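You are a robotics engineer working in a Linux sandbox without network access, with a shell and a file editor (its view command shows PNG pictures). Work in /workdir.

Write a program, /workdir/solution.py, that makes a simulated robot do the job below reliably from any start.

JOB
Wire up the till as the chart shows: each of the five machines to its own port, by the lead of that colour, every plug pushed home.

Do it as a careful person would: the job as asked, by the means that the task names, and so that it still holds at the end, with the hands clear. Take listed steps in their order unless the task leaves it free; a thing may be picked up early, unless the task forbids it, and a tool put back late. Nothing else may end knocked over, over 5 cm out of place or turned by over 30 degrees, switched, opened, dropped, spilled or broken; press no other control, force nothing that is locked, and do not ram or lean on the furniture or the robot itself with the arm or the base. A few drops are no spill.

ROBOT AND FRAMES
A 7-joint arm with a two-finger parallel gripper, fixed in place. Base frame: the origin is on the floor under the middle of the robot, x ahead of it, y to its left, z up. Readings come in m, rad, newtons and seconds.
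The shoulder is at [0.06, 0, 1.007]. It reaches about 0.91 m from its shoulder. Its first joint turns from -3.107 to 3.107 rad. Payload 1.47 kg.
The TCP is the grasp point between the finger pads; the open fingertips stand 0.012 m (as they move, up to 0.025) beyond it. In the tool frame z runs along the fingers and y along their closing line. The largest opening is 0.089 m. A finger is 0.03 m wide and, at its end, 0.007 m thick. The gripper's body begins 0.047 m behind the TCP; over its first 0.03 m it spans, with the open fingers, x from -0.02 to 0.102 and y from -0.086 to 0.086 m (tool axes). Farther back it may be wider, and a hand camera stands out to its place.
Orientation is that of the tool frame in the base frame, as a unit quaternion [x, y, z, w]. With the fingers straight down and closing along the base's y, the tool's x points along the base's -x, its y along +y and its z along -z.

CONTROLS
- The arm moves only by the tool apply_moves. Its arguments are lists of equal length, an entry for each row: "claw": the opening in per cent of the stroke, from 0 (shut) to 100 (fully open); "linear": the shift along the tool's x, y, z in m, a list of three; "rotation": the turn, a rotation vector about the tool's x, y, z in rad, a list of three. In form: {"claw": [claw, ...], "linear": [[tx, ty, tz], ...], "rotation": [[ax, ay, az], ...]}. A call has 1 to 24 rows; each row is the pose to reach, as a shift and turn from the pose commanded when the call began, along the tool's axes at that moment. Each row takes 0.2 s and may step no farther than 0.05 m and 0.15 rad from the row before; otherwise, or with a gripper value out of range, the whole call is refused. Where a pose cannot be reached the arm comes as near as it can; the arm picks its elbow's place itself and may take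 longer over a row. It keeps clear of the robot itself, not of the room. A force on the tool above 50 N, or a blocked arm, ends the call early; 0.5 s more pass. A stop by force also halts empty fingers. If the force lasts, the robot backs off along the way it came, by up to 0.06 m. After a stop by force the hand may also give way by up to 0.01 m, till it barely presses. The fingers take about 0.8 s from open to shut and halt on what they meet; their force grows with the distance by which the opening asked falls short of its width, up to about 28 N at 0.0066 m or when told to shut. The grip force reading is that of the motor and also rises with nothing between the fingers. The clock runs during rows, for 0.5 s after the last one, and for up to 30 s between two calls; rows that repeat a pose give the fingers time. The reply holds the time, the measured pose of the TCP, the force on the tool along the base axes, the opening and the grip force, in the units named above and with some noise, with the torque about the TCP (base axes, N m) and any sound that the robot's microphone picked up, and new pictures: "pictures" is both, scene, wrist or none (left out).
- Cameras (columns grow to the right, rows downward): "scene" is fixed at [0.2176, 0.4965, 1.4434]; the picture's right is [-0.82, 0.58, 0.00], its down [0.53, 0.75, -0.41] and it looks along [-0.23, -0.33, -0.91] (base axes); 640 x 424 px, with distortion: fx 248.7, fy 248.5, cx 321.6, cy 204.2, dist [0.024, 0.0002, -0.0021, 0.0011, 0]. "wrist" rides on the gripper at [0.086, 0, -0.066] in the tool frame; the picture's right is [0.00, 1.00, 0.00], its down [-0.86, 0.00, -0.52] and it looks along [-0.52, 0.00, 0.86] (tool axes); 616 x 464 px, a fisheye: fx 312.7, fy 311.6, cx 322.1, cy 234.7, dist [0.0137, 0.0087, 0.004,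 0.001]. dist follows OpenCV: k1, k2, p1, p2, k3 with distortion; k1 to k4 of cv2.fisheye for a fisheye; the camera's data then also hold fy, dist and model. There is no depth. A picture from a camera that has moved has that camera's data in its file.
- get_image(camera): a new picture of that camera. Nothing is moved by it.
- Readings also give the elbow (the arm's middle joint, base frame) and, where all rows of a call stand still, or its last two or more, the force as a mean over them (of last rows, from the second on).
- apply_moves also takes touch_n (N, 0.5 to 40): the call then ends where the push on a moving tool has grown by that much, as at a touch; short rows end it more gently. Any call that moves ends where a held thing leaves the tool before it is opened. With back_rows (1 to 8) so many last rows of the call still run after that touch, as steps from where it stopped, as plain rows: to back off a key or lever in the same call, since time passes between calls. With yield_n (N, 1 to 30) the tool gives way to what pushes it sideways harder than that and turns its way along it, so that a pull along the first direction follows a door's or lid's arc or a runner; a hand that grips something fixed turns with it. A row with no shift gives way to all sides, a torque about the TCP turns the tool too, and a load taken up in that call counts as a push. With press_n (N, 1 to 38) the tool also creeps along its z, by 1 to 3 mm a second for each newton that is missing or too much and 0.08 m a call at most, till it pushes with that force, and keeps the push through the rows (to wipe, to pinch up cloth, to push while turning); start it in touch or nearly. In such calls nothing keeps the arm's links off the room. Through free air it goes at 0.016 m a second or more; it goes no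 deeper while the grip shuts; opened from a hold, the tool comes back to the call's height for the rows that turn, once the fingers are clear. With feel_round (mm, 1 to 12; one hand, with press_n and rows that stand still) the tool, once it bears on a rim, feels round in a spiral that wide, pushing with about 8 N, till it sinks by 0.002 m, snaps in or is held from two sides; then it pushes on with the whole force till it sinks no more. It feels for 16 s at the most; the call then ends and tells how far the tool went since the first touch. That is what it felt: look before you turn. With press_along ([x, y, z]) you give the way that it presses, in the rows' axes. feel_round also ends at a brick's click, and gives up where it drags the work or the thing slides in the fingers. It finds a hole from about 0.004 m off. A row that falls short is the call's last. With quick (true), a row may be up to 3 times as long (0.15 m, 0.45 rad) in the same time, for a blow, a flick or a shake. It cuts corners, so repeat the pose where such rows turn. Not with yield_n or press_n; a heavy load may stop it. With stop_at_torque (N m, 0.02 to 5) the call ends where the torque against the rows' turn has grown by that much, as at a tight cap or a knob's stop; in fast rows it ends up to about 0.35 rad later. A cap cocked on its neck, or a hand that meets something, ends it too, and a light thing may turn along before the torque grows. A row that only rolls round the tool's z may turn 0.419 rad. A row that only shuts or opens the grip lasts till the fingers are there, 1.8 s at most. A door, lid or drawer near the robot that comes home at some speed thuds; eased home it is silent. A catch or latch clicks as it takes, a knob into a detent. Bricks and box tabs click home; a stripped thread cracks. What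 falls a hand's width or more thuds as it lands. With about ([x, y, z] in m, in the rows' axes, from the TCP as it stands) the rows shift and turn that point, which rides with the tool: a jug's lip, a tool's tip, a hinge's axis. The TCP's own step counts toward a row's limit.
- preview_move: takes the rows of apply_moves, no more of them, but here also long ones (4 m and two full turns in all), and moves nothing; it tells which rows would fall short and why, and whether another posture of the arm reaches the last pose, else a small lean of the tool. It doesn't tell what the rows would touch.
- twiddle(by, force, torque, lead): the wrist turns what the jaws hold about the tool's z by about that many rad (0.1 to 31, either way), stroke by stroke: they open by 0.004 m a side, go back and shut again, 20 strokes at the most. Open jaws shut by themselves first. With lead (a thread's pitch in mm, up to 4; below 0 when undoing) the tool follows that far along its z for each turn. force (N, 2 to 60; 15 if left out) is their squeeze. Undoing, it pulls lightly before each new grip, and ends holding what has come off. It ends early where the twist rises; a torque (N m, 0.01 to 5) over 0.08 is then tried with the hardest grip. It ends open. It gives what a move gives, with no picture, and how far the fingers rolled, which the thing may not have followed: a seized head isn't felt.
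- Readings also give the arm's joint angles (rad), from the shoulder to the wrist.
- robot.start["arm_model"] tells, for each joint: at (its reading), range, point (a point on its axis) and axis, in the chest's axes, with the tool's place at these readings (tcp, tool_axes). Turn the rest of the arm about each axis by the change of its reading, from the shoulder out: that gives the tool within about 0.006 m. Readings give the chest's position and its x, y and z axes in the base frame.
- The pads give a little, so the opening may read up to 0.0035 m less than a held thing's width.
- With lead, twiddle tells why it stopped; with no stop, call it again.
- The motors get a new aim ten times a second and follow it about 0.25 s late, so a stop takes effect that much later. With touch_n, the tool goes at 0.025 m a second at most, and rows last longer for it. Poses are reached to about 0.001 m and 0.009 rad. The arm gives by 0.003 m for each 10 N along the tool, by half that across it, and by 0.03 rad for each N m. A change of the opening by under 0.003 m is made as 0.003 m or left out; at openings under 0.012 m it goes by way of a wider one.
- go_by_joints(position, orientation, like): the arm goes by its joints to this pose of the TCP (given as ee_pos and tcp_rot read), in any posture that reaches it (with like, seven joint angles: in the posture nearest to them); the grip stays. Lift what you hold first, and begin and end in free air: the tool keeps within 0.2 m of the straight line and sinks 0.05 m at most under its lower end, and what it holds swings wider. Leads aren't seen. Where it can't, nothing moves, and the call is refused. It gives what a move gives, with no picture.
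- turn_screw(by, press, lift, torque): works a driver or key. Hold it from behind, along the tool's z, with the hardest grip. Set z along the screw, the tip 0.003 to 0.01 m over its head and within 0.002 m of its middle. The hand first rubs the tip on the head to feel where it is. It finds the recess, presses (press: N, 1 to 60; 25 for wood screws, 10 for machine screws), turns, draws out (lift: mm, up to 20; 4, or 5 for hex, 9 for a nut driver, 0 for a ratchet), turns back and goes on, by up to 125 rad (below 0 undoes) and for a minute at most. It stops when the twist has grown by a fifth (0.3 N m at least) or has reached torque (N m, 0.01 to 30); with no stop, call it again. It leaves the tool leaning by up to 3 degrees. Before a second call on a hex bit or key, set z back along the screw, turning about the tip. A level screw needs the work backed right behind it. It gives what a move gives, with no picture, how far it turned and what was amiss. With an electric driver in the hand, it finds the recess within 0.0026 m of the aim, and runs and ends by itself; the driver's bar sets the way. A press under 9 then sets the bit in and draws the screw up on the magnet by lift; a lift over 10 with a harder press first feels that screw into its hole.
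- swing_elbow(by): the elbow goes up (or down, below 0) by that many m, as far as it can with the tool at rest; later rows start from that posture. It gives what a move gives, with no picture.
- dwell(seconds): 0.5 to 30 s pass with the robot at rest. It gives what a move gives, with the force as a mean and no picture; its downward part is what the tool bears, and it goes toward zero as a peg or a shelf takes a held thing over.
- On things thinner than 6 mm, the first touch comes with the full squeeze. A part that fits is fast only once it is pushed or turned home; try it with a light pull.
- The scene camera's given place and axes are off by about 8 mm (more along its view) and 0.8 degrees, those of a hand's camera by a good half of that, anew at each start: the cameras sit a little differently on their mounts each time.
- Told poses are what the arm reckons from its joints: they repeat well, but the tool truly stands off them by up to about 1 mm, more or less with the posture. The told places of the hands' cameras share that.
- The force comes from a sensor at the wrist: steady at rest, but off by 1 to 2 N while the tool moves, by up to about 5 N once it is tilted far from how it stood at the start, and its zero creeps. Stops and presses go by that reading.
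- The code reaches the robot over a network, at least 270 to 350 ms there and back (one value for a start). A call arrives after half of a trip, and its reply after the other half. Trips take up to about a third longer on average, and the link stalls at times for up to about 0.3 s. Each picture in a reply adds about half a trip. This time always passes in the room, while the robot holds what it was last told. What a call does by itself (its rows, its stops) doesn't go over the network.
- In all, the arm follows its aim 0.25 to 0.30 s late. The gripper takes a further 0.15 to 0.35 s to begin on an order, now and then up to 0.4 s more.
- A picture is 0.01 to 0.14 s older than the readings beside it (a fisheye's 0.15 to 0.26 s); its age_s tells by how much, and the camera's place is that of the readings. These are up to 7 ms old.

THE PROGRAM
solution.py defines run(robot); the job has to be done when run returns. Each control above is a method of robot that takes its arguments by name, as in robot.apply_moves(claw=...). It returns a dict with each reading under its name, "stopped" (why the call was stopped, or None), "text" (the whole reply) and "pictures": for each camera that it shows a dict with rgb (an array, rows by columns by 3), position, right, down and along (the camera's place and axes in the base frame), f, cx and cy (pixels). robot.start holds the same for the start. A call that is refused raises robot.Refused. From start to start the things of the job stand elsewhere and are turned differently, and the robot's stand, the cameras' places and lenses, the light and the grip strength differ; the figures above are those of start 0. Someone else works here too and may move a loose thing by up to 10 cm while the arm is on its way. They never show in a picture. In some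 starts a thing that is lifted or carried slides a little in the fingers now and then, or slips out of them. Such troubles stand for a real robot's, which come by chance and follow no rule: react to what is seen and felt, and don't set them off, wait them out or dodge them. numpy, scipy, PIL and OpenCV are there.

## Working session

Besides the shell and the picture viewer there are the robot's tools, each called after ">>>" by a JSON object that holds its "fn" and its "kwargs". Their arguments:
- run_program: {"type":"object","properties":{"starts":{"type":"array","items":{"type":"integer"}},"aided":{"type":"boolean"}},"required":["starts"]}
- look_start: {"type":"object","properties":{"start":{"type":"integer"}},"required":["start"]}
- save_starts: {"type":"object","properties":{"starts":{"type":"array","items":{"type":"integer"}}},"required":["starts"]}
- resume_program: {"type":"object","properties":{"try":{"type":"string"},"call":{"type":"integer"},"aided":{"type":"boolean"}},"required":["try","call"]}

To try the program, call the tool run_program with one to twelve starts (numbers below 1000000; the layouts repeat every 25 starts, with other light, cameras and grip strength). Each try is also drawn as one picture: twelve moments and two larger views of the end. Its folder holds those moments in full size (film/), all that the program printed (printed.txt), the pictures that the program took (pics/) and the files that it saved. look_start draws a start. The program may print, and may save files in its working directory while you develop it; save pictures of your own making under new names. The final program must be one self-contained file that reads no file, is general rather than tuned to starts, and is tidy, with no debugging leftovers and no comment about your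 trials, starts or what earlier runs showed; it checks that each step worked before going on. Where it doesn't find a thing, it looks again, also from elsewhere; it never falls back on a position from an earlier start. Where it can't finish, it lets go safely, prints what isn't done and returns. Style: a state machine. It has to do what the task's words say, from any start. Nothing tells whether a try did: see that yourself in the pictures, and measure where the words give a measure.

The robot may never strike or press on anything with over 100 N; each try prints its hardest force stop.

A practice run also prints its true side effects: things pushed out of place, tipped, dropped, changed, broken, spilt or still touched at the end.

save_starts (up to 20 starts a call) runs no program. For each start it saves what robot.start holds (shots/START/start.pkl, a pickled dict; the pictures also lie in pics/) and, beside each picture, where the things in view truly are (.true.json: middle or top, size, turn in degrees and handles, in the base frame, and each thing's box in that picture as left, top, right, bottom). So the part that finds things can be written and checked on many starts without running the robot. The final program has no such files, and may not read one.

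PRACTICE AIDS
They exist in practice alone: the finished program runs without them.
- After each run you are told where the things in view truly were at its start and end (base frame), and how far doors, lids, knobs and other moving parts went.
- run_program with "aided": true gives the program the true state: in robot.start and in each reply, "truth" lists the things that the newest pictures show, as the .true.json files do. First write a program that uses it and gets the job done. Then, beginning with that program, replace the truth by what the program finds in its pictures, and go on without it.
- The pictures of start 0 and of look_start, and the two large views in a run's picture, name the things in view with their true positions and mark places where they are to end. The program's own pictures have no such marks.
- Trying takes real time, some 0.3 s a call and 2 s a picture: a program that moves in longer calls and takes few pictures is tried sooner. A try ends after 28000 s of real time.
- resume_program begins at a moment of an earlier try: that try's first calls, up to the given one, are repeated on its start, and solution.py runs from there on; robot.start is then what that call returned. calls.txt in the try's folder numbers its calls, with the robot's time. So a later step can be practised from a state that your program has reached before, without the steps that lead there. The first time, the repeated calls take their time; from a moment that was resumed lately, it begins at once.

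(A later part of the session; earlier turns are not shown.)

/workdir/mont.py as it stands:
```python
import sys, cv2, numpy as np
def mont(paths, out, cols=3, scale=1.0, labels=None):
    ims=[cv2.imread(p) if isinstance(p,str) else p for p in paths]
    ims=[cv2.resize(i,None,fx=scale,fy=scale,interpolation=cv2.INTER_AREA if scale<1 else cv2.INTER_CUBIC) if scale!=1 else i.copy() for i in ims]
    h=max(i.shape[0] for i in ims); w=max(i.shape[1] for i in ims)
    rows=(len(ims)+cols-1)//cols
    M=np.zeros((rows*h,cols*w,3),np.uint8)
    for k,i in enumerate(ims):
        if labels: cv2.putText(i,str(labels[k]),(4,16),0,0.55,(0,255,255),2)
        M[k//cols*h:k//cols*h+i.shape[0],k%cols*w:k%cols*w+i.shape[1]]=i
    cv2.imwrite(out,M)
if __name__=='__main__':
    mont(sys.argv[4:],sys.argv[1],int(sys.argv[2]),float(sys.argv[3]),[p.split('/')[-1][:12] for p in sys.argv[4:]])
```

```bash
cd /workdir; ls runs/005_start11/pics | grep png | tr '\n' ' '; python3 mont.py v/a.png 3 1 runs/005_start11/pics/00[1-9]_wrist.png;  python3 mont.py v/b.png 3 1 runs/005_start11/pics/01*_wrist.png
```

```text
000_scene.png 000_wrist.png 003_wrist.png 004_wrist.png 005_wrist.png 007_wrist.png 008_wrist.png 009_wrist.png 011_wrist.png 012_wrist.png 013_wrist.png 015_wrist.png 016_wrist.png 017_wrist.png 019_scene.png 019_wrist.png 020_scene.png 020_wrist.png 021_scene.png 021_wrist.png 
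```

View /workdir/v/a.png

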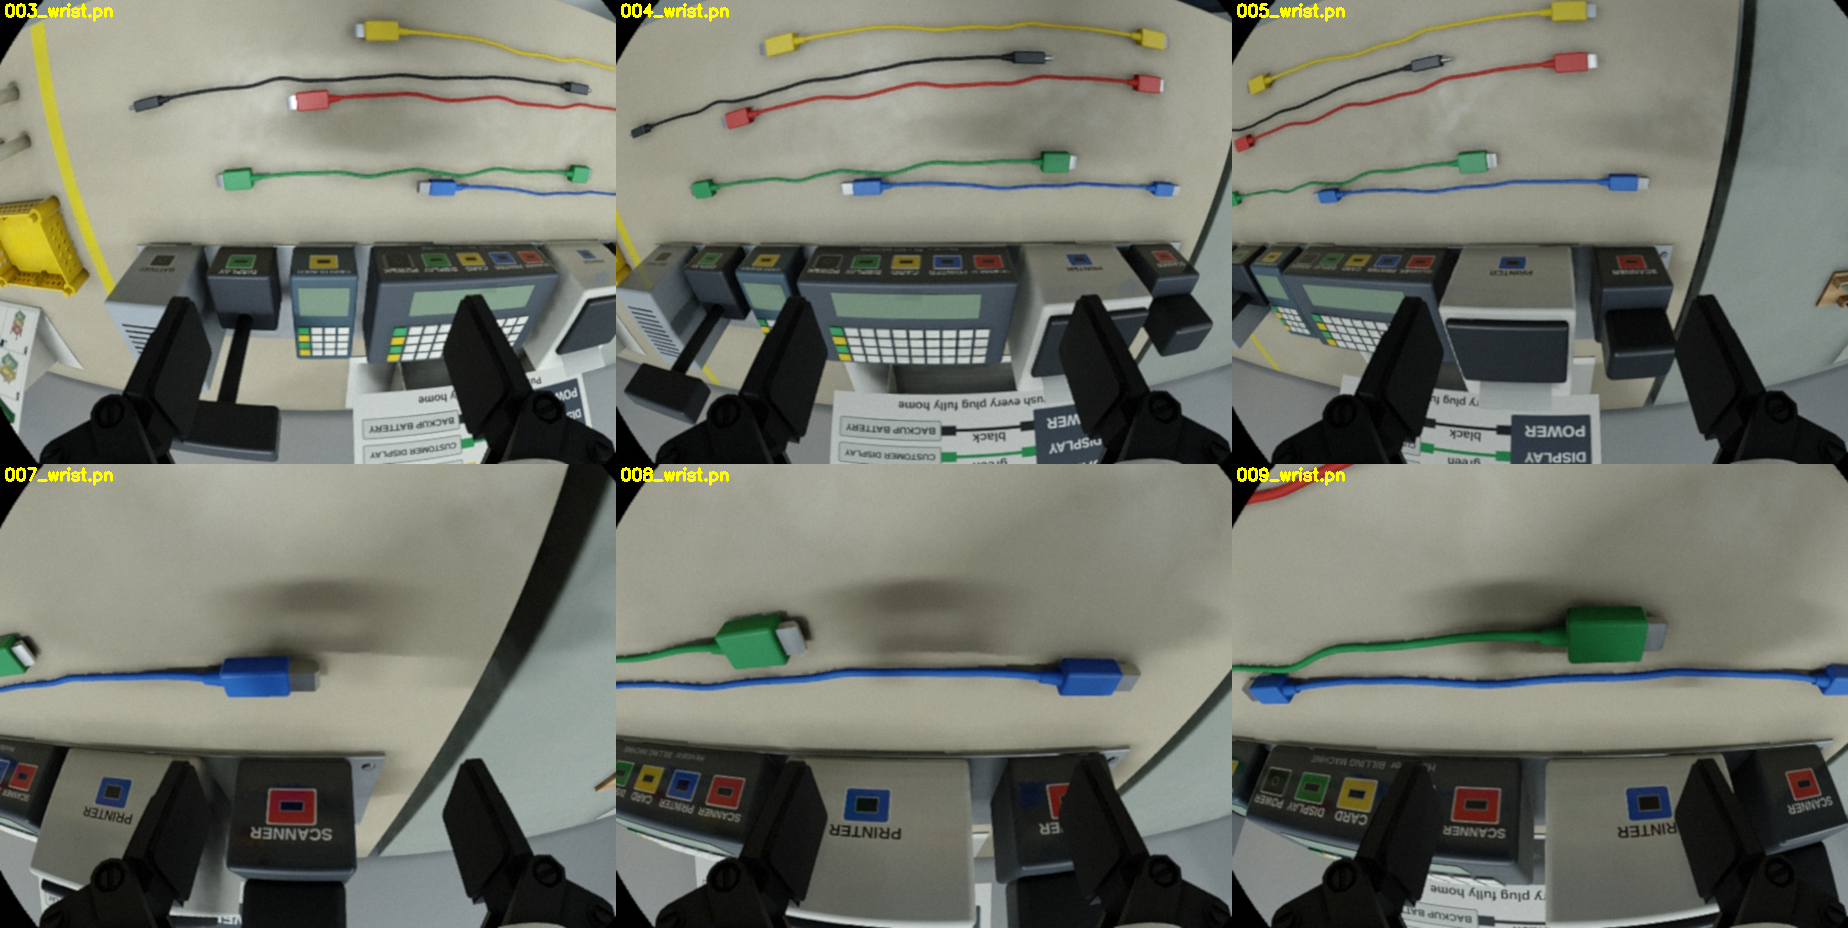

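View /workdir/v/b.png

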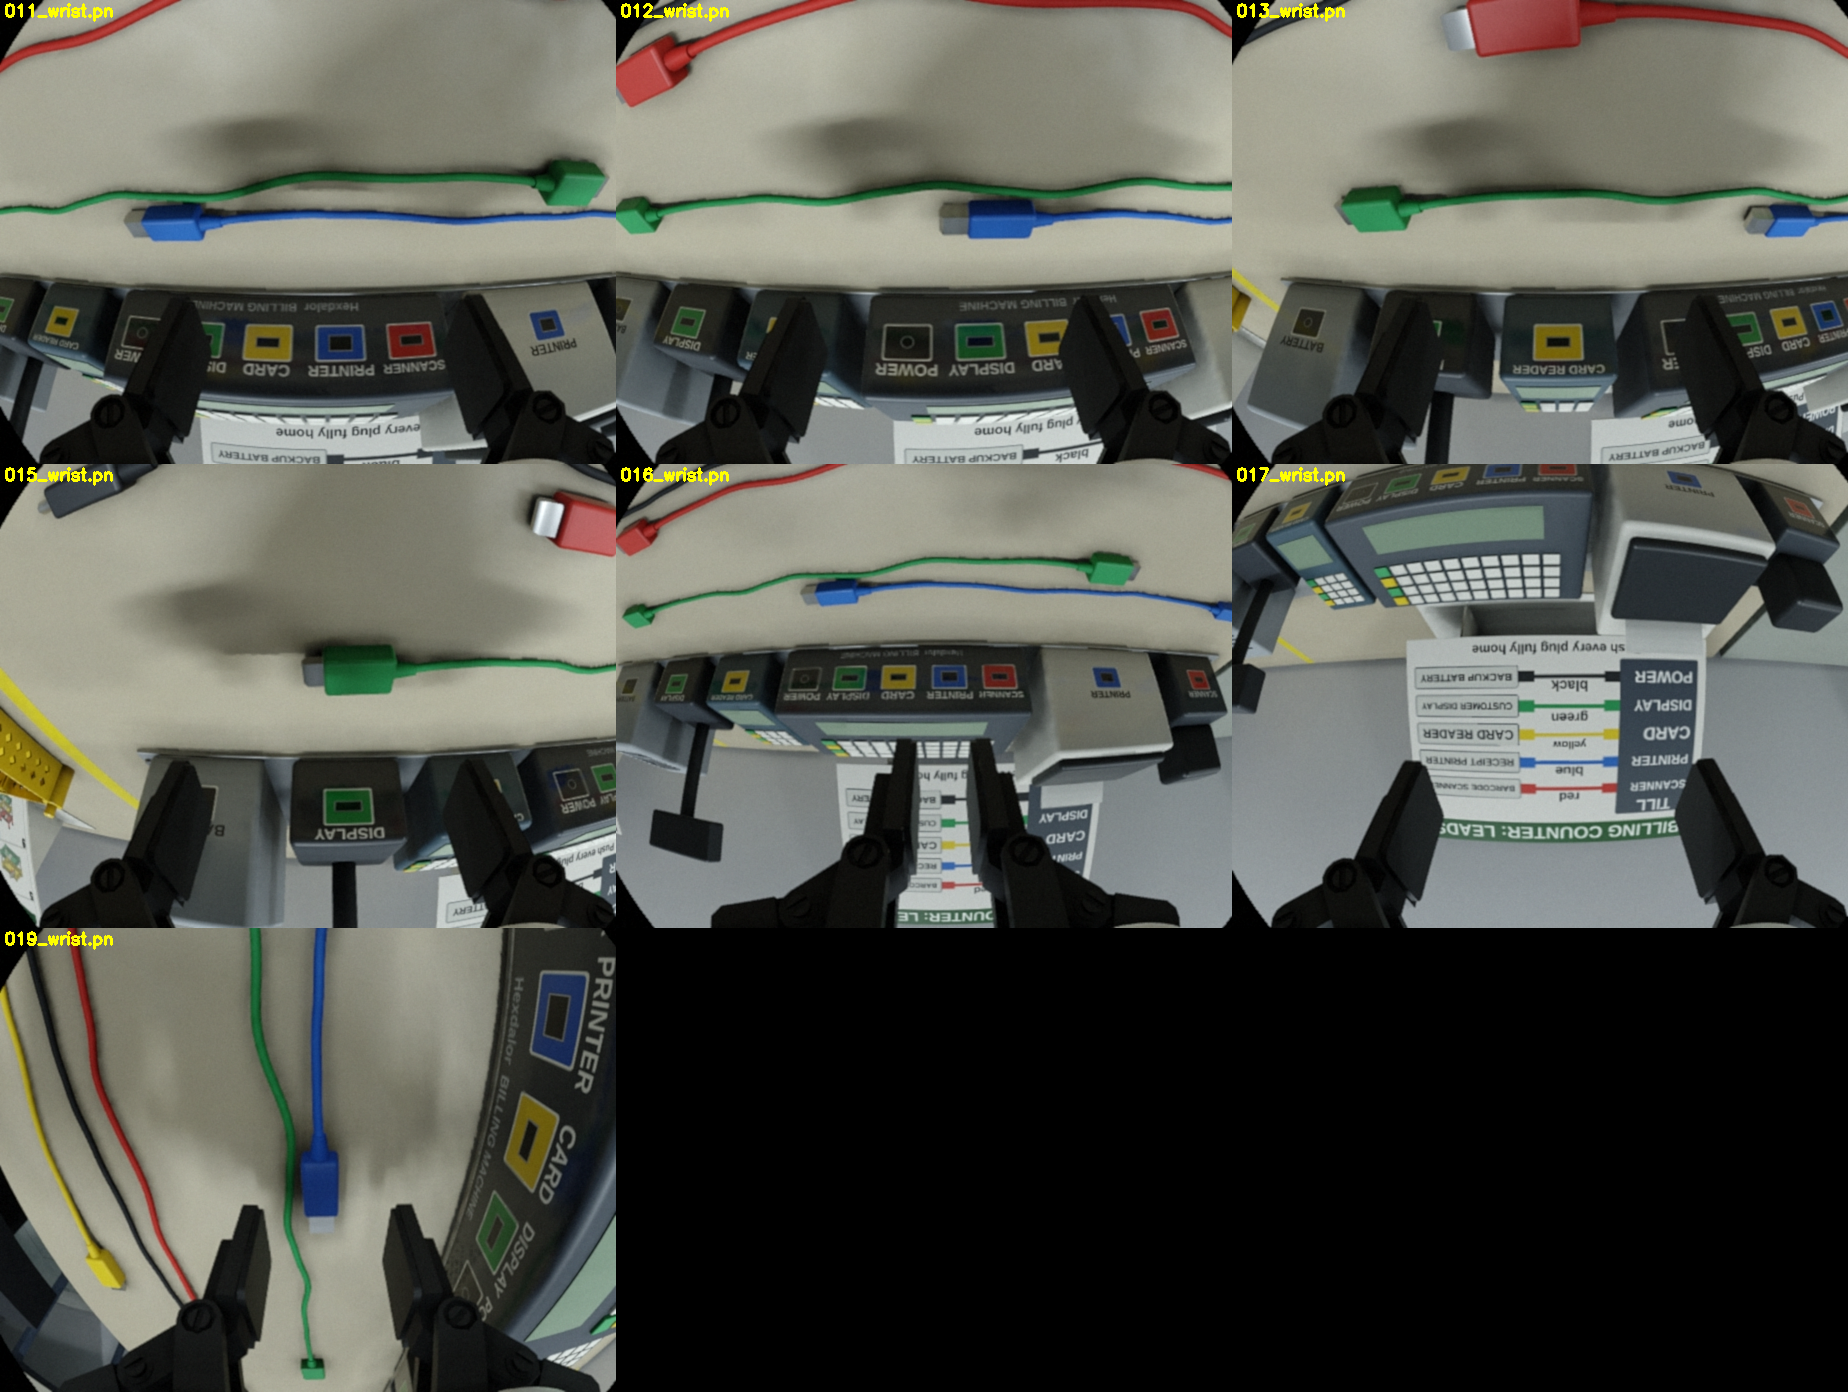

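```bash
cd /workdir; cat > camlib.py <<'E'
import numpy as np, cv2, pickle
from scipy.spatial.transform import Rotation as Rot
from scipy.optimize import least_squares
np.set_printoptions(precision=4,suppress=True,linewidth=160)
def rotv(v): return Rot.from_rotvec(v).as_matrix()
class View:
    def __init__(s,pic,corr=np.zeros(6)):
        s.rgb=pic['rgb']; s.p0=np.array(pic['position']); s.R0=Rot.from_matrix(np.stack([pic['right'],pic['down'],pic['along']],1)).as_matrix()
        s.f=np.array([pic['f'],pic['fy']]); s.c=np.array([pic['cx'],pic['cy']]); s.k=np.array(pic['dist']); s.set(corr)
    def set(s,corr):
        s.p=s.p0+s.R0@corr[:3]; s.R=s.R0@rotv(corr[3:6]); return s
    def project(s,P):
        c=(np.asarray(P)-s.p)@s.R; r=np.hypot(c[...,0],c[...,1]); t=np.arctan2(r,c[...,2]); t2=t*t; k=s.k
        td=t*(1+t2*(k[0]+t2*(k[1]+t2*(k[2]+t2*k[3]))))
        return c[...,:2]*(td/np.maximum(r,1e-9))[...,None]*s.f+s.c
    def rays(s,uv):
        d=(np.asarray(uv,float)-s.c)/s.f; td=np.linalg.norm(d,axis=-1); t=td.copy(); k=s.k
        for _ in range(8):
            t2=t*t; t=td/(1+t2*(k[0]+t2*(k[1]+t2*(k[2]+t2*k[3]))))
        return np.concatenate([d*(np.sin(t)/np.maximum(td,1e-9))[...,None],np.cos(t)[...,None]],-1)@s.R.T
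    def onplane(s,uv,p,n):
        d=s.rays(uv); return s.p+d*((np.dot(np.subtract(p,s.p),n))/(d@np.asarray(n,float)))[...,None]
    def warp(s,o,u,v,w,h):
        X,Y=np.meshgrid(np.arange(w),np.arange(h)); P=np.asarray(o)+X[...,None]*np.asarray(u)+Y[...,None]*np.asarray(v)
        m=s.project(P).astype(np.float32); return cv2.remap(s.rgb,m[...,0],m[...,1],cv2.INTER_CUBIC)
def tri(views,uvs):
    A=np.zeros((3,3)); b=np.zeros(3)
    for v,uv in zip(views,uvs):
        d=v.rays(np.array(uv,float)); M=np.eye(3)-np.outer(d,d); A+=M; b+=M@v.p
    return np.linalg.solve(A,b)
def bgr(i): return np.ascontiguousarray(i[...,::-1])
def loadlog(run): return pickle.load(open(f'runs/{run}/log.pkl','rb'))
E
cat > t1.py <<'E'
from camlib import *
L=loadlog('005_start11'); V=[View(o['pictures']['wrist']) for o in L if o.get('pictures')]
print(len(V))
# 0..2 high, 3..9 low, 10 lean .6, 11 chart
sift=cv2.SIFT_create(contrastThreshold=0.02)
def T(a,b,ua,ub): 
    P=tri([V[a],V[b]],[ua,ub]); return P, V[a].project(P)-ua
print('red till',T(6,10,(409,340),(999-616,677-464)))
print('blue printer',T(4,10,(867-616,805-464),(1105-616,677-464)))
print('red scanner',T(3,5,(292,805-464),(1802-1232,783-464)))
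print('black till',T(7,10,(908-616,342),(804-616,678-464)))
print('yellow card',T(8,10,(1556-1232,342),(736-616,681-464)))
print('green disp',T(9,7,(348,806-464),(688-616,322)))
print('black batt',T(8,0,(1308-1232,324),(161,261)))
print('printer top front', T(2,10,(1441-1232,313),(1032-616,770-464)))
E
python3 t1.py
```

```text
15
red till (array([0.6178, 0.2504, 0.7832]), array([ 0.1006, -0.0528]))
blue printer (array([0.6252, 0.356 , 0.7794]), array([-0.5194, -2.8058]))
red scanner (array([0.6244, 0.4825, 0.7797]), array([ 0.007, -0.753]))
black till (array([0.6167, 0.0826, 0.7837]), array([ 0.3281, -0.6839]))
yellow card (array([0.6255, 0.0008, 0.7805]), array([ 0.206 , -0.9649]))
green disp (array([ 0.6247, -0.0857,  0.7817]), array([0.0169, 1.1043]))
black batt (array([ 0.6288, -0.1852,  0.7823]), array([-0.2157, -0.1045]))
printer top front (array([0.646 , 0.2855, 0.8499]), array([-6.4781,  6.2885]))
```

```bash
cd /workdir; cat > t2.py <<'E'
from camlib import *
from mont import mont
L=loadlog('005_start11'); V=[View(o['pictures']['wrist']) for o in L if o.get('pictures')]
ims=[]
for k,y,x in ((3,0.4825,0.624),(4,0.356,0.624),(6,0.25,0.617),(6,0.21,0.617),(6,0.166,0.617),(7,0.125,0.617),(7,0.083,0.617),(8,0.0,0.624),(9,-0.086,0.624),(8,-0.185,0.624),(0,-0.185,0.624),(10,0.166,0.617)):
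    r=0.00015
    im=bgr(V[k].warp([x,y+0.03,0.81],[0,-r,0],[0,0,-r],400,400))
    im=np.clip((im/255.)**0.7*300,0,255).astype(np.uint8)
    ims.append(im)
mont(ims,'v/a.png',4)
im=[bgr(V[k].rgb) for k in (13,14)]
mont(im+[bgr(L[-1]['pictures']['scene']['rgb'])],'v/b.png',3)
E
python3 t2.py
```

```text
(no output)
```

View /workdir/v/a.png

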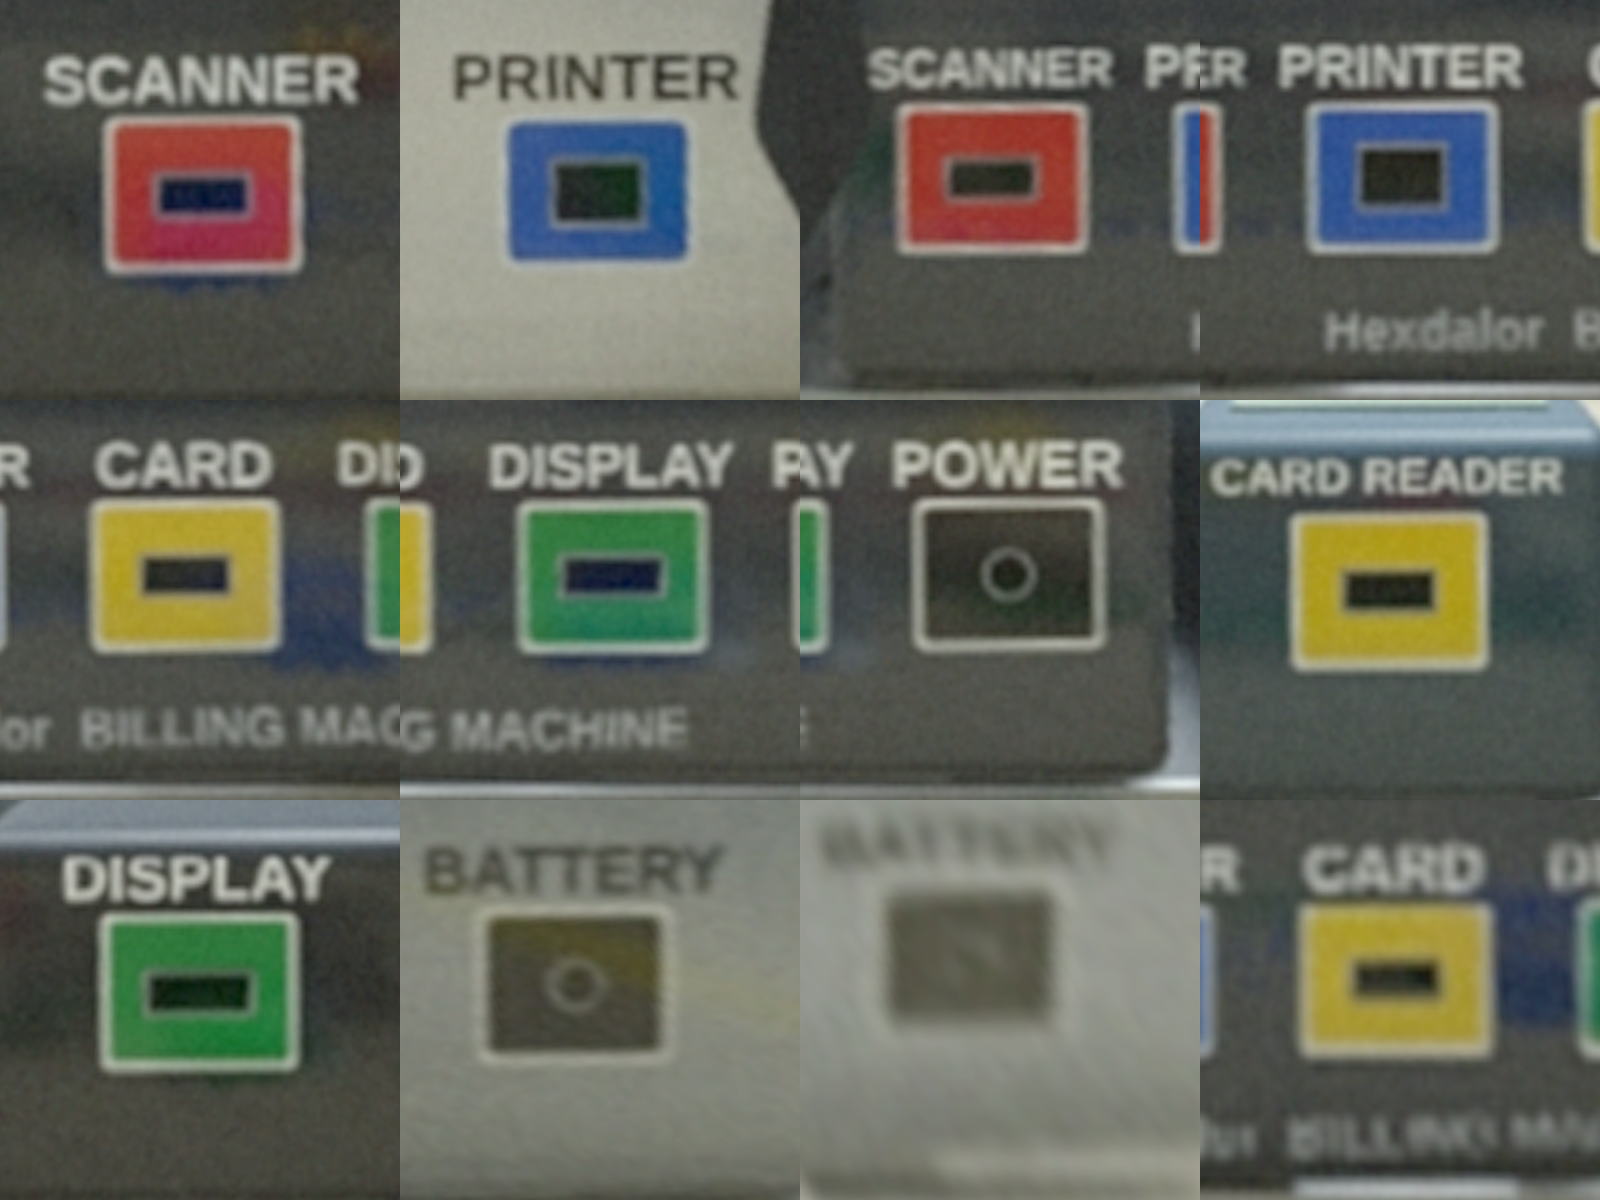

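View /workdir/v/b.png

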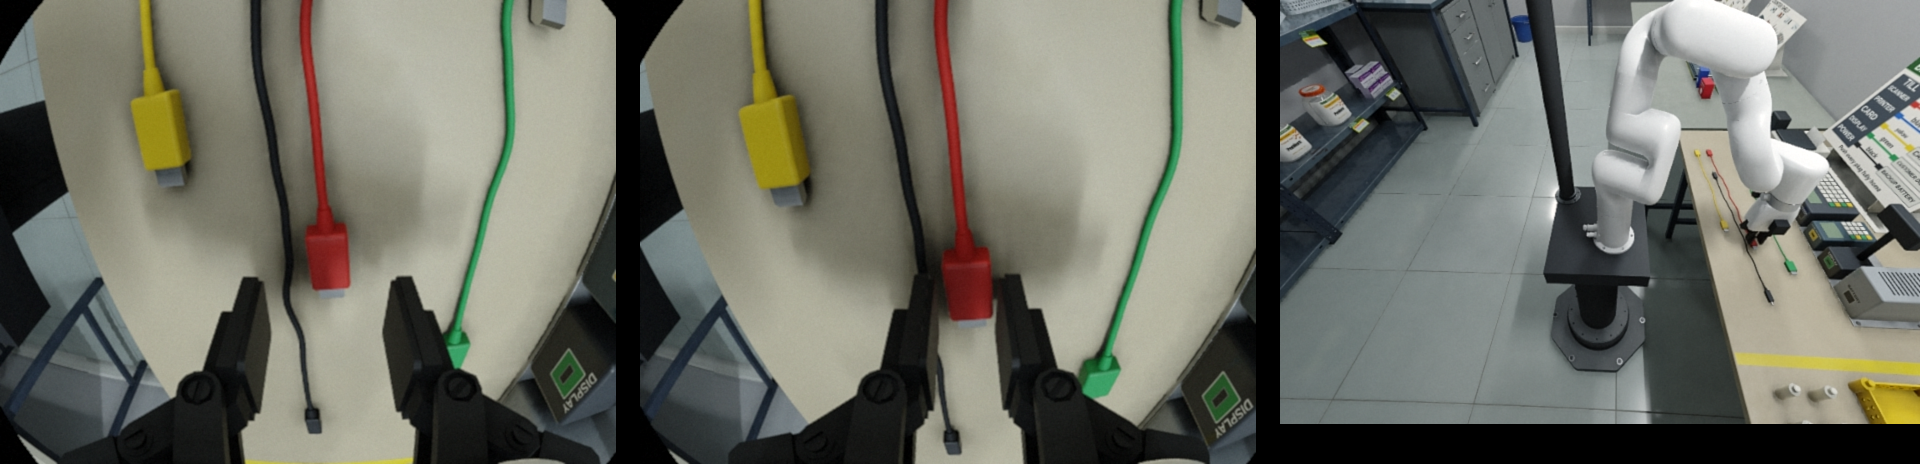

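```bash
cd /workdir; cat > ports.py <<'E'
from camlib import *
from scipy import ndimage as ndi
RES=0.00025
def frame_template(name,w=0.036,h=0.027):
    X,Y=np.meshgrid((np.arange(int(w/RES)+1)-int(w/RES)/2)*RES,(np.arange(int(h/RES)+1)-int(h/RES)/2)*RES)
    def box(a,b): return np.clip(0.5-np.maximum(np.abs(X)-a/2,np.abs(Y)-b/2)/RES,0,1)
    return box
COL={'red':(0.7,0.12,0.1),'blue':(0.12,0.25,0.7),'yellow':(0.75,0.62,0.08),'green':(0.1,0.5,0.22),'black':(0.12,0.12,0.12)}
HOLE={'red':(0.0135,0.006),'yellow':(0.0135,0.006),'blue':(0.013,0.009),'green':(0.0155,0.006),'black':(0.005,0.005)}
def template(col,bg,blur):
    box=frame_template(col)
    T=np.zeros(box(1,1).shape+(3,))+bg
    for m,c in ((box(0.029,0.023),(0.7,0.7,0.7)),(box(0.0266,0.0206),COL[col]),(box(*HOLE[col]),(0.08,0.08,0.08))):
        T=T*(1-m[...,None])+m[...,None]*np.array(c)
    return cv2.GaussianBlur(T.astype(np.float32),(0,0),blur)
def band(im,s=10):
    return im-cv2.GaussianBlur(im,(0,0),s)
def find(view,P,u,col,bg,search=0.008):
    """P centre guess, u unit vector along the row"""
    d=np.linalg.norm(P-view.p); blur=max(1.0,0.9*d/312/RES)
    T=template(col,bg,blur); n=int(search/RES); h,w=T.shape[:2]
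    up=np.array([0,0,1.]); o=P-u*RES*((w-1)/2+n)+up*RES*((h-1)/2+n)
    im=view.warp(o,u*RES,-up*RES,w+2*n,h+2*n).astype(np.float32)/255
    S=cv2.matchTemplate(band(im),band(T),cv2.TM_CCOEFF_NORMED)
    j,i=np.unravel_index(S.argmax(),S.shape)
    if not(0<i<2*n and 0<j<2*n): return None,0
    di=0.5*(S[j,i-1]-S[j,i+1])/(S[j,i-1]-2*S[j,i]+S[j,i+1]); dj=0.5*(S[j-1,i]-S[j+1,i])/(S[j-1,i]-2*S[j,i]+S[j+1,i])
    return P+u*RES*(i+di-n)-up*RES*(j+dj-n),S[j,i]
E
cat > t3.py <<'E'
from ports import *
L=loadlog('005_start11'); V=[View(o['pictures']['wrist']) for o in L if o.get('pictures')]
names=['red','blue','red','blue','yellow','green','black','yellow','green','black']
bg=[.15,.6,.15,.15,.15,.15,.15,.2,.15,.45]
P=np.array([[.624,.4825,.781],[.624,.356,.781]]+[[.617,.25-.042*k,.783] for k in range(5)]+[[.624,0,.781],[.624,-.086,.781],[.624,-.185,.781]])
corr=np.zeros(6); u=np.array([0,-1.,0])
for it in range(3):
    obs=[]
    for k,v in enumerate(V):
        v.set(corr)
        for i in range(10):
            uv=v.project(P[i]); d=P[i]-v.p; d/=np.linalg.norm(d)
            if not(20<uv[0]<596 and 20<uv[1]<444) or d[0]<0.35: continue
            Q,s=find(v,P[i],u,names[i],bg[i],0.008 if it==0 else 0.003)
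            if s>0.7: obs.append((k,i,v.project(Q),s))
    def res(x):
        for v in V: v.set(x[:6])
        Q=x[6:].reshape(-1,3)
        return np.concatenate([V[k].project(Q[i])-uv for k,i,uv,s in obs]+[x[:3]/0.01,x[3:6]/0.02])
    r=least_squares(res,np.r_[corr,P.ravel()],loss='soft_l1',f_scale=0.5,x_scale=0.001); corr=r.x[:6]; P=r.x[6:].reshape(-1,3)
    print(len(obs),corr,np.sqrt(np.mean(r.fun**2)))
print(P); print(np.sqrt(np.diag(np.linalg.inv(r.jac.T@r.jac)))[:9]*0.3)
for (k,i,uv,s),e in zip(obs,r.fun.reshape(-1,2)): print(k,i,round(s,2),e.round(2),end=' | ')
E
python3 t3.py
```

```text
46 [ 0.0002  0.0012  0.0066 -0.0005  0.0027  0.0043] 0.3042402781911936
65 [-0.0031  0.0015  0.0066 -0.0001  0.0028  0.0043] 0.3097955249727665
68 [-0.0022  0.0016  0.0067  0.      0.0025  0.0043] 0.31113091943417026
[[ 0.6294  0.4801  0.778 ]
 [ 0.6297  0.3548  0.7782]
 [ 0.6297  0.2508  0.7782]
 [ 0.6295  0.2079  0.7784]
 [ 0.6297  0.1647  0.7783]
 [ 0.6296  0.1215  0.7784]
 [ 0.6296  0.0791  0.7785]
 [ 0.6301 -0.0004  0.7784]
 [ 0.6298 -0.0879  0.7787]
 [ 0.63   -0.1833  0.7785]]
[0.0002 0.0002 0.0002 0.0006 0.0005 0.0003 0.0003 0.0002 0.0003]
0 2 0.75 [ 0.13 -0.12] | 0 3 0.71 [ 0.35 -0.12] | 0 4 0.86 [0.3  0.01] | 0 5 0.74 [0.42 0.37] | 0 7 0.87 [0.28 0.21] | 0 8 0.83 [0.52 0.27] | 0 9 0.89 [0.19 0.  ] | 1 0 0.72 [ 0.31 -0.34] | 1 1 0.76 [ 0.55 -0.15] | 1 2 0.83 [ 0.95 -0.15] | 1 4 0.81 [ 0.87 -0.08] | 1 5 0.81 [0.51 0.14] | 1 7 0.86 [0.44 0.18] | 1 8 0.75 [0.23 0.18] | 1 9 0.84 [-0.08  0.17] | 2 0 0.78 [ 0.66 -0.18] | 2 1 0.76 [ 0.36 -0.11] | 2 2 0.78 [ 0.28 -0.05] | 2 3 0.78 [-0.02  0.01] | 2 4 0.86 [-0.04  0.05] | 2 7 0.8 [-0.29  0.19] | 3 0 0.9 [-0.22 -0.23] | 3 1 0.84 [-0.73  0.06] | 3 2 0.82 [-0.78  0.12] | 4 1 0.86 [ 0.56 -0.28] | 4 2 0.86 [ 0.24 -0.03] | 4 3 0.84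 [-0.07 -0.11] | 4 4 0.91 [ 0.01 -0.12] | 5 0 0.87 [-0.44  0.11] | 5 1 0.8 [-0.3   0.34] | 5 2 0.9 [-0.09  0.41] | 5 4 0.92 [-0.25  0.37] | 5 5 0.86 [-0.63  0.32] | 5 6 0.82 [-0.48  0.5 ] | 6 1 0.83 [-0.77 -0.08] | 6 2 0.89 [-0.49 -0.15] | 6 3 0.87 [-0.19  0.05] | 6 4 0.91 [-0.38 -0.15] | 6 6 0.73 [-0.06  0.13] | 6 7 0.92 [-0.34 -0.1 ] | 7 2 0.84 [-0.6  -0.15] | 7 4 0.77 [-0.1  -0.19] | 7 5 0.87 [-0.81 -0.09] | 7 6 0.91 [ 0.06 -0.15] | 7 8 0.89 [-0.54  0.13] | 8 3 0.84 [-0.09 -0.22] | 8 4 0.9 [-0.13 -0.2 ] | 8 7 0.93 [-0.07 -0.15] | 8 9 0.95 [-0.1  -0.07] | 9 6 0.86 [-0.4  -0.02] | 9 8 0.9 [-0.07  0.29] | 10 0 0.85 [0.01 0.14] | 10 1 0.82 [0.15 0.12] | 10 2 0.82 [0.43 0.03] | 10 3 0.86 [ 0.58 -0.04] | 10 4 0.92 [0.51 0.18] | 10 5 0.79 [ 0.15 -0.13] | 10 6 0.81 [ 0.44 -0.09] | 10 7 0.92 [ 0.11 -0.07] | 10 8 0.85 [-0.08  0.02] | 11 0 0.74 [0.08 0.46] | 11 6 0.77 [ 0.06 -0.33] | 11 7 0.85 [-0.11  0.02] | 12 3 0.75 [0.11 0.08] | 12 4 0.83 [0.09 0.05] | 12 5 0.78 [-0.11 -0.22] | 13 8 0.87 [-0.17 -0.1 ] | 14 8 0.87 [-0.29 -0.41] | 
```

```bash
cd /workdir; cat > coarse.py <<'E'
from camlib import *
PORT_S=np.array([0.3152,0.190,0.086,0.043,0,-0.043,-0.086,-0.165,-0.2525,-0.348])
PORT_C=['red','blue','red','blue','yellow','green','black','yellow','green','black']
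def hue_masks(rgb):
    hsv=cv2.cvtColor(rgb,cv2.COLOR_RGB2HSV).astype(int); h,s,v=hsv[...,0],hsv[...,1],hsv[...,2]
    ok=v>35
    return {'red':ok&(s>100)&((h<9)|(h>168)),'yellow':ok&(s>110)&(h>17)&(h<36),'green':ok&(s>95)&(h>50)&(h<87),'blue':ok&(s>115)&(h>101)&(h<122)}
def find_row(views):
    pts=[];cols=[]
    for v in views:
        for c,m in hue_masks(v.rgb).items():
            m=cv2.morphologyEx(m.astype(np.uint8),cv2.MORPH_CLOSE,np.ones((3,3),np.uint8))
            n,lab,st,cen=cv2.connectedComponentsWithStats(m)
            for k in range(1,n):
                if v.rays(cen[k])[2]>-0.3: continue
                P=v.onplane(cen[k],[0,0,0.778],[0,0,1]); px=np.linalg.norm(P-v.p)/v.f[0]
                if st[k,4]>=6 and max(st[k,2:4])*px<0.05 and np.hypot(*P[:2])<1.2: pts.append(P[:2]); cols.append(c)
    pts=np.array(pts); cols=np.array(cols); best=(0,None)
    same=cols[:,None]==np.array(PORT_C)[None]
    I,A=np.nonzero(same)
    for i,a in zip(I,A):
        for j,b in zip(I,A):
            d=pts[i]-pts[j]; L=np.linalg.norm(d); ds=PORT_S[a]-PORT_S[b]
            if ds<0.08 or abs(L-ds)>0.006+0.04*ds: continue
            u=d/L; o=(pts[i]+pts[j])/2-u*(PORT_S[a]+PORT_S[b])/2
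            n=np.array([u[1],-u[0]])
            if n@o<0.2: continue
            D=np.linalg.norm(pts[:,None]-(o+PORT_S[:,None]*u)[None],axis=2); D[~same]=1
            sc=np.exp(-0.5*(D.min(0)/0.008)**2).sum()
            if sc>best[0]: best=(sc,(o,np.arctan2(n[1],n[0])))
    return best
if __name__=='__main__':
    import json
    rows={}
    for s in range(40):
        d=pickle.load(open(f'shots/{s}/start.pkl','rb'))
        sc,r=find_row([View(d['pictures']['wrist'])])
        if r is None: print(s,sc); continue
        o,yaw=r; n=np.array([np.cos(yaw),np.sin(yaw)]); u=np.array([-n[1],n[0]])
        th=json.load(open(f'shots/{s}/pics/000_scene.true.json'))['things']
        pl=[(t['name'][:3],(np.array(t['centre'][:2])-o)@u,-(np.array(t['centre'][:2])-o)@n) for t in th if 'plug' in t['name']]
        b=o-[0.06,0]
        print(s,round(sc,1),'yaw %.0f dist %.3f lat %.3f'%(np.degrees(yaw),b@n,b@u),' '.join('%s(%d,%d)'%(a,b*100,c*1000) for a,b,c in sorted(pl,key=lambda t:t[2])))
        if sc>rows.get(s%25,(0,))[0]: rows[s%25]=(sc,o,yaw)
    pickle.dump(rows,open('rows.pkl','wb'))
E
python3 coarse.py
```

```text
0 7.5 yaw 45 dist 0.540 lat 0.204 blu(18,29) blu(-16,71) red(30,105) gre(10,109) gre(-29,133) red(-11,179) yel(22,191) bla(11,219) bla(-34,238) yel(-12,249)
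1 7.8 yaw 45 dist 0.588 lat 0.102 blu(23,29) gre(-28,46) gre(11,64) bla(-38,67) blu(-10,91) red(31,135) red(-10,171) yel(-19,171) bla(5,178) yel(16,208)
2 7.8 yaw 45 dist 0.634 lat 0.159 blu(-3,32) blu(31,51) gre(-22,85) gre(18,125) red(35,142) red(-6,158) yel(19,183) bla(-39,216) bla(6,219) yel(-13,263)
3 4.8 yaw 45 dist 0.587 lat 0.006 gre(19,32) blu(-9,37) blu(23,88) bla(4,121) bla(-40,129) gre(-19,149) red(-11,158) yel(21,172) red(30,189) yel(-14,226)
4 7.4 yaw 45 dist 0.580 lat 0.112 gre(10,20) red(-17,28) blu(27,44) gre(-29,96) bla(12,98) red(24,102) blu(-6,105) bla(-32,147) yel(30,245) yel(-5,253)
5 6.0 yaw 45 dist 0.591 lat 0.154 gre(9,54) blu(19,78) blu(-15,82) gre(-30,91) bla(16,112) red(-17,135) red(21,147) bla(-28,211) yel(30,234) yel(-5,266)
6 5.3 yaw 45 dist 0.587 lat 0.061 blu(-4,72) gre(-30,83) bla(-41,98) blu(29,101) gre(9,107) red(30,151) red(-11,178) bla(3,182) yel(24,202) yel(-11,242)
7 8.0 yaw 45 dist 0.638 lat 0.118 blu(16,33) blu(-17,43) gre(-38,101) gre(2,107) red(25,144) red(-17,155) bla(21,177) bla(-24,187) yel(-15,215) yel(20,232)
8 5.7 yaw 45 dist 0.585 lat 0.094 bla(17,23) blu(-7,23) blu(25,84) gre(18,114) bla(-27,116) red(-5,167) gre(-21,167) red(36,195) yel(10,232) yel(-25,242)
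9 6.8 yaw 44 dist 0.638 lat 0.162 blu(-1,48) blu(32,109) gre(19,122) gre(-21,145) red(-9,167) bla(16,202) red(32,211) yel(-10,233) bla(-28,235) yel(25,247)
10 7.3 yaw 45 dist 0.533 lat 0.158 gre(3,30) blu(14,55) blu(-20,76) gre(-35,142) red(-16,162) bla(6,201) red(25,221) bla(-39,221) yel(16,230) yel(-19,244)
11 6.5 yaw 0 dist 0.570 lat 0.163 blu(-4,70) blu(30,74) gre(-25,81) gre(15,98) red(-17,158) bla(-34,169) red(24,192) bla(11,199) yel(-11,224) yel(24,239)
12 6.0 yaw 44 dist 0.635 lat 0.115 gre(13,32) blu(26,57) blu(-7,77) gre(-26,97) red(28,110) red(-13,168) yel(-23,219) yel(12,231) bla(-26,255) bla(18,273)
13 4.8 yaw 45 dist 0.538 lat 0.156 blu(-2,30) bla(16,41) gre(-20,64) blu(31,89) gre(19,121) red(-8,140) bla(-27,148) red(34,173) yel(22,202) yel(-13,221)
14 7.7 yaw 44 dist 0.629 lat 0.017 blu(-4,22) bla(8,41) red(-13,47) blu(29,48) gre(16,109) bla(-35,144) red(27,158) gre(-23,164) yel(23,214) yel(-12,229)
15 7.5 yaw 45 dist 0.581 lat 0.069 blu(-5,25) gre(-19,26) blu(29,59) red(-12,86) red(28,104) bla(-29,124) gre(19,126) bla(16,191) yel(-25,230) yel(10,243)
16 6.5 yaw 46 dist 0.638 lat 0.146 red(-13,48) blu(15,63) blu(-18,92) gre(6,118) red(28,142) gre(-33,148) bla(-41,187) bla(3,213) yel(-13,218) yel(22,254)
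17 6.6 yaw 45 dist 0.645 lat 0.100 blu(-6,32) blu(27,72) bla(0,101) gre(23,138) gre(-17,143) red(-10,152) bla(-44,177) red(31,180) yel(9,230) yel(-26,262)
18 5.9 yaw 45 dist 0.632 lat 0.053 blu(15,24) gre(-26,38) blu(-19,67) gre(13,103) red(36,144) yel(-24,151) red(-5,157) bla(18,187) bla(-26,204) yel(9,245)
19 5.5 yaw 44 dist 0.532 lat 0.108 blu(-4,47) red(-18,54) blu(29,71) bla(9,89) gre(18,127) bla(-35,160) gre(-21,170) red(20,195) yel(9,219) yel(-26,253)
20 7.9 yaw -1 dist 0.570 lat 0.173 blu(-17,43) blu(16,73) gre(-27,90) gre(13,128) red(32,145) red(-9,164) bla(9,202) bla(-36,231) yel(-6,242) yel(29,264)
21 8.0 yaw 45 dist 0.583 lat 0.006 gre(13,47) blu(-16,58) red(27,120) gre(-25,142) red(-13,155) blu(14,167) bla(6,171) yel(-12,237) bla(-38,246) yel(23,259)
22 7.7 yaw 45 dist 0.631 lat 0.103 blu(20,17) blu(-14,31) gre(-22,45) gre(17,110) bla(-24,160) red(27,176) bla(20,182) red(-13,186) yel(12,192) yel(-22,219)
23 7.6 yaw 45 dist 0.591 lat 0.152 blu(-18,50) blu(16,64) gre(16,129) gre(-24,155) red(24,161) red(-17,169) bla(-35,202) yel(20,255) yel(-15,269) bla(9,270)
24 7.6 yaw 45 dist 0.587 lat 0.054 blu(-6,17) red(27,34) red(-14,47) gre(-37,53) bla(-23,63) blu(27,98) gre(2,118) bla(21,135) yel(-19,262) yel(16,266)
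25 4.8 yaw 45 dist 0.532 lat 0.217 blu(16,19) blu(-17,63) red(28,94) gre(9,100) gre(-31,126) red(-13,170) yel(20,181) bla(9,209) bla(-36,231) yel(-14,240)
26 8.0 yaw 45 dist 0.588 lat 0.115 blu(22,30) gre(-29,47) gre(10,65) bla(-39,68) blu(-11,91) red(30,136) red(-11,171) yel(-20,172) bla(4,179) yel(14,209)
27 6.8 yaw 45 dist 0.630 lat 0.156 blu(-2,28) blu(31,48) gre(-21,82) gre(18,122) red(36,139) red(-6,155) yel(19,180) bla(-38,213) bla(6,216) yel(-13,260)
28 5.8 yaw 45 dist 0.578 lat -0.005 gre(20,25) blu(-8,28) blu(25,81) bla(5,112) bla(-39,118) gre(-17,139) red(-10,149) yel(22,165) red(31,182) yel(-12,216)
29 7.7 yaw 45 dist 0.589 lat 0.108 gre(10,28) red(-17,37) blu(27,51) gre(-29,105) bla(13,106) red(24,109) blu(-6,113) bla(-32,156) yel(30,252) yel(-5,262)
30 3.9 yaw 45 dist 0.592 lat 0.155 gre(9,55) blu(19,78) blu(-15,84) gre(-30,92) bla(16,113) red(-17,136) red(21,148) bla(-28,212) yel(29,235) yel(-5,267)
31 7.0 yaw 45 dist 0.584 lat 0.049 blu(-3,69) gre(-29,80) bla(-40,96) blu(31,97) gre(10,104) red(32,147) red(-10,175) bla(4,179) yel(25,198) yel(-9,239)
32 2.9 yaw 46 dist 0.637 lat 0.099 blu(17,27) blu(-17,44) gre(3,103) gre(-37,107) red(26,135) red(-16,155) bla(22,169) bla(-23,190) yel(-14,215) yel(21,224)
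33 5.8 yaw 45 dist 0.586 lat 0.106 bla(15,23) blu(-9,24) blu(24,85) gre(17,114) bla(-28,117) red(-6,167) gre(-22,168) red(35,195) yel(8,233) yel(-27,243)
34 3.8 yaw 45 dist 0.636 lat 0.166 blu(-2,45) blu(31,104) gre(18,117) gre(-22,144) red(-10,165) bla(16,198) red(31,205) yel(-11,230) bla(-29,235) yel(24,242)
35 7.6 yaw 44 dist 0.544 lat 0.161 gre(3,44) blu(14,69) blu(-19,87) gre(-35,151) red(-16,173) bla(6,214) bla(-39,230) red(25,237) yel(16,245) yel(-19,255)
36 7.8 yaw 0 dist 0.568 lat 0.169 blu(-4,70) blu(30,76) gre(-25,79) gre(14,99) red(-17,157) bla(-34,167) red(24,193) bla(11,200) yel(-11,223) yel(24,240)
37 7.8 yaw 44 dist 0.632 lat 0.117 gre(12,28) blu(26,54) blu(-8,74) gre(-27,95) red(28,106) red(-13,166) yel(-23,217) yel(12,228) bla(-27,253) bla(18,269)
38 4.6 yaw 46 dist 0.536 lat 0.151 blu(-2,27) bla(16,36) gre(-20,63) blu(31,84) gre(19,116) red(-7,138) bla(-27,147) red(34,167) yel(22,197) yel(-13,220)
39 6.7 yaw 44 dist 0.643 lat 0.015 blu(-4,36) bla(9,55) red(-12,60) blu(30,63) gre(17,123) bla(-35,157) red(28,173) gre(-22,177) yel(24,229) yel(-11,243)
```

```bash
cd /workdir; cat > t4.py <<'E'
from camlib import *
from mont import mont
corr=np.array([-0.0022,0.0016,0.0067,0.,0.0025,0.0043])
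L=loadlog('005_start11'); V=[View(o['pictures']['wrist'],corr) for o in L if o.get('pictures')]
ims=[]
for k in (0,10,2,11):
    r=0.0005
    im=bgr(V[k].warp([0.6297,0.1647+0.42,0.94],[0,-r,0],[0,0,-r],1700,420))
    im=np.clip((im/255.)**0.7*280,0,255).astype(np.uint8)
    for z in range(0,200,20):
        y=int((0.94-0.74-z/1000)/r); cv2.line(im,(0,y),(1700,y),(0,200,255),1) if z%40==0 else None; cv2.putText(im,str(z),(0,y),0,0.45,(0,0,255),1)
    for s in range(-40,41,5):
        x=int((0.42-s/100)/r); cv2.line(im,(x,400),(x,420),(0,0,255),1); cv2.putText(im,str(s),(x,415),0,0.45,(0,0,255),1)
    ims.append(im)
mont(ims,'v/a.png',1)
def T(a,b,ua,ub): 
    P=tri([V[a],V[b]],[ua,ub]); return (P-[0.6297,0.1647,0.74]).round(3), (V[a].project(P)-ua).round(1)
print('display head front-top corner (left)',T(0,10,(277,458),(712-616,861-464)))
print('display head front-bottom corner (left)',T(0,10,(279,405),(722-616,822-464)))
print('scanner head corner',T(2,1,(1672-1232,372),(1213-616,327)))
print('scanner head corner',T(2,1,(1614-1232,379),(1168-616,356)))
print('chart bottom',T(1,11,(835-616,392),(1407-1232,641-464)))
print('keys rear',T(1,11,(834-616,362),(1394-1232,607-464)))
print('printer lid front',T(2,11,(1449-1232,319),(1627-1232,538-464)))
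print('printer lid back',T(2,11,(1468-1232,378),(1612-1232,618-464)))
print('plate corner',T(3,2,(385,754-464),(1673-1232,246)))
print('plate corner',T(9,0,(139,749-464),(138,245)))
E
python3 t4.py
```

```text
display head front-top corner (left) (array([ 0.06 , -0.203,  0.219]), array([-1.1, -1.5]))
display head front-bottom corner (left) (array([ 0.065, -0.203,  0.171]), array([2.5, 3.5]))
scanner head corner (array([0.027, 0.332, 0.151]), array([-1.6, -9.4]))
scanner head corner (array([0.066, 0.289, 0.14 ]), array([0. , 0.7]))
chart bottom (array([ 0.226, -0.123,  0.067]), array([ 0.1, -0.6]))
keys rear (array([ 0.141, -0.103,  0.069]), array([ 0.2, -0.8]))
printer lid front (array([0.018, 0.134, 0.105]), array([-0.1, -0.7]))
printer lid back (array([0.108, 0.137, 0.113]), array([0. , 0.4]))
plate corner (array([ 0.007,  0.377, -0.   ]), array([0.7, 0.3]))
plate corner (array([ 0.005, -0.405,  0.   ]), array([-0.4,  0. ]))
```

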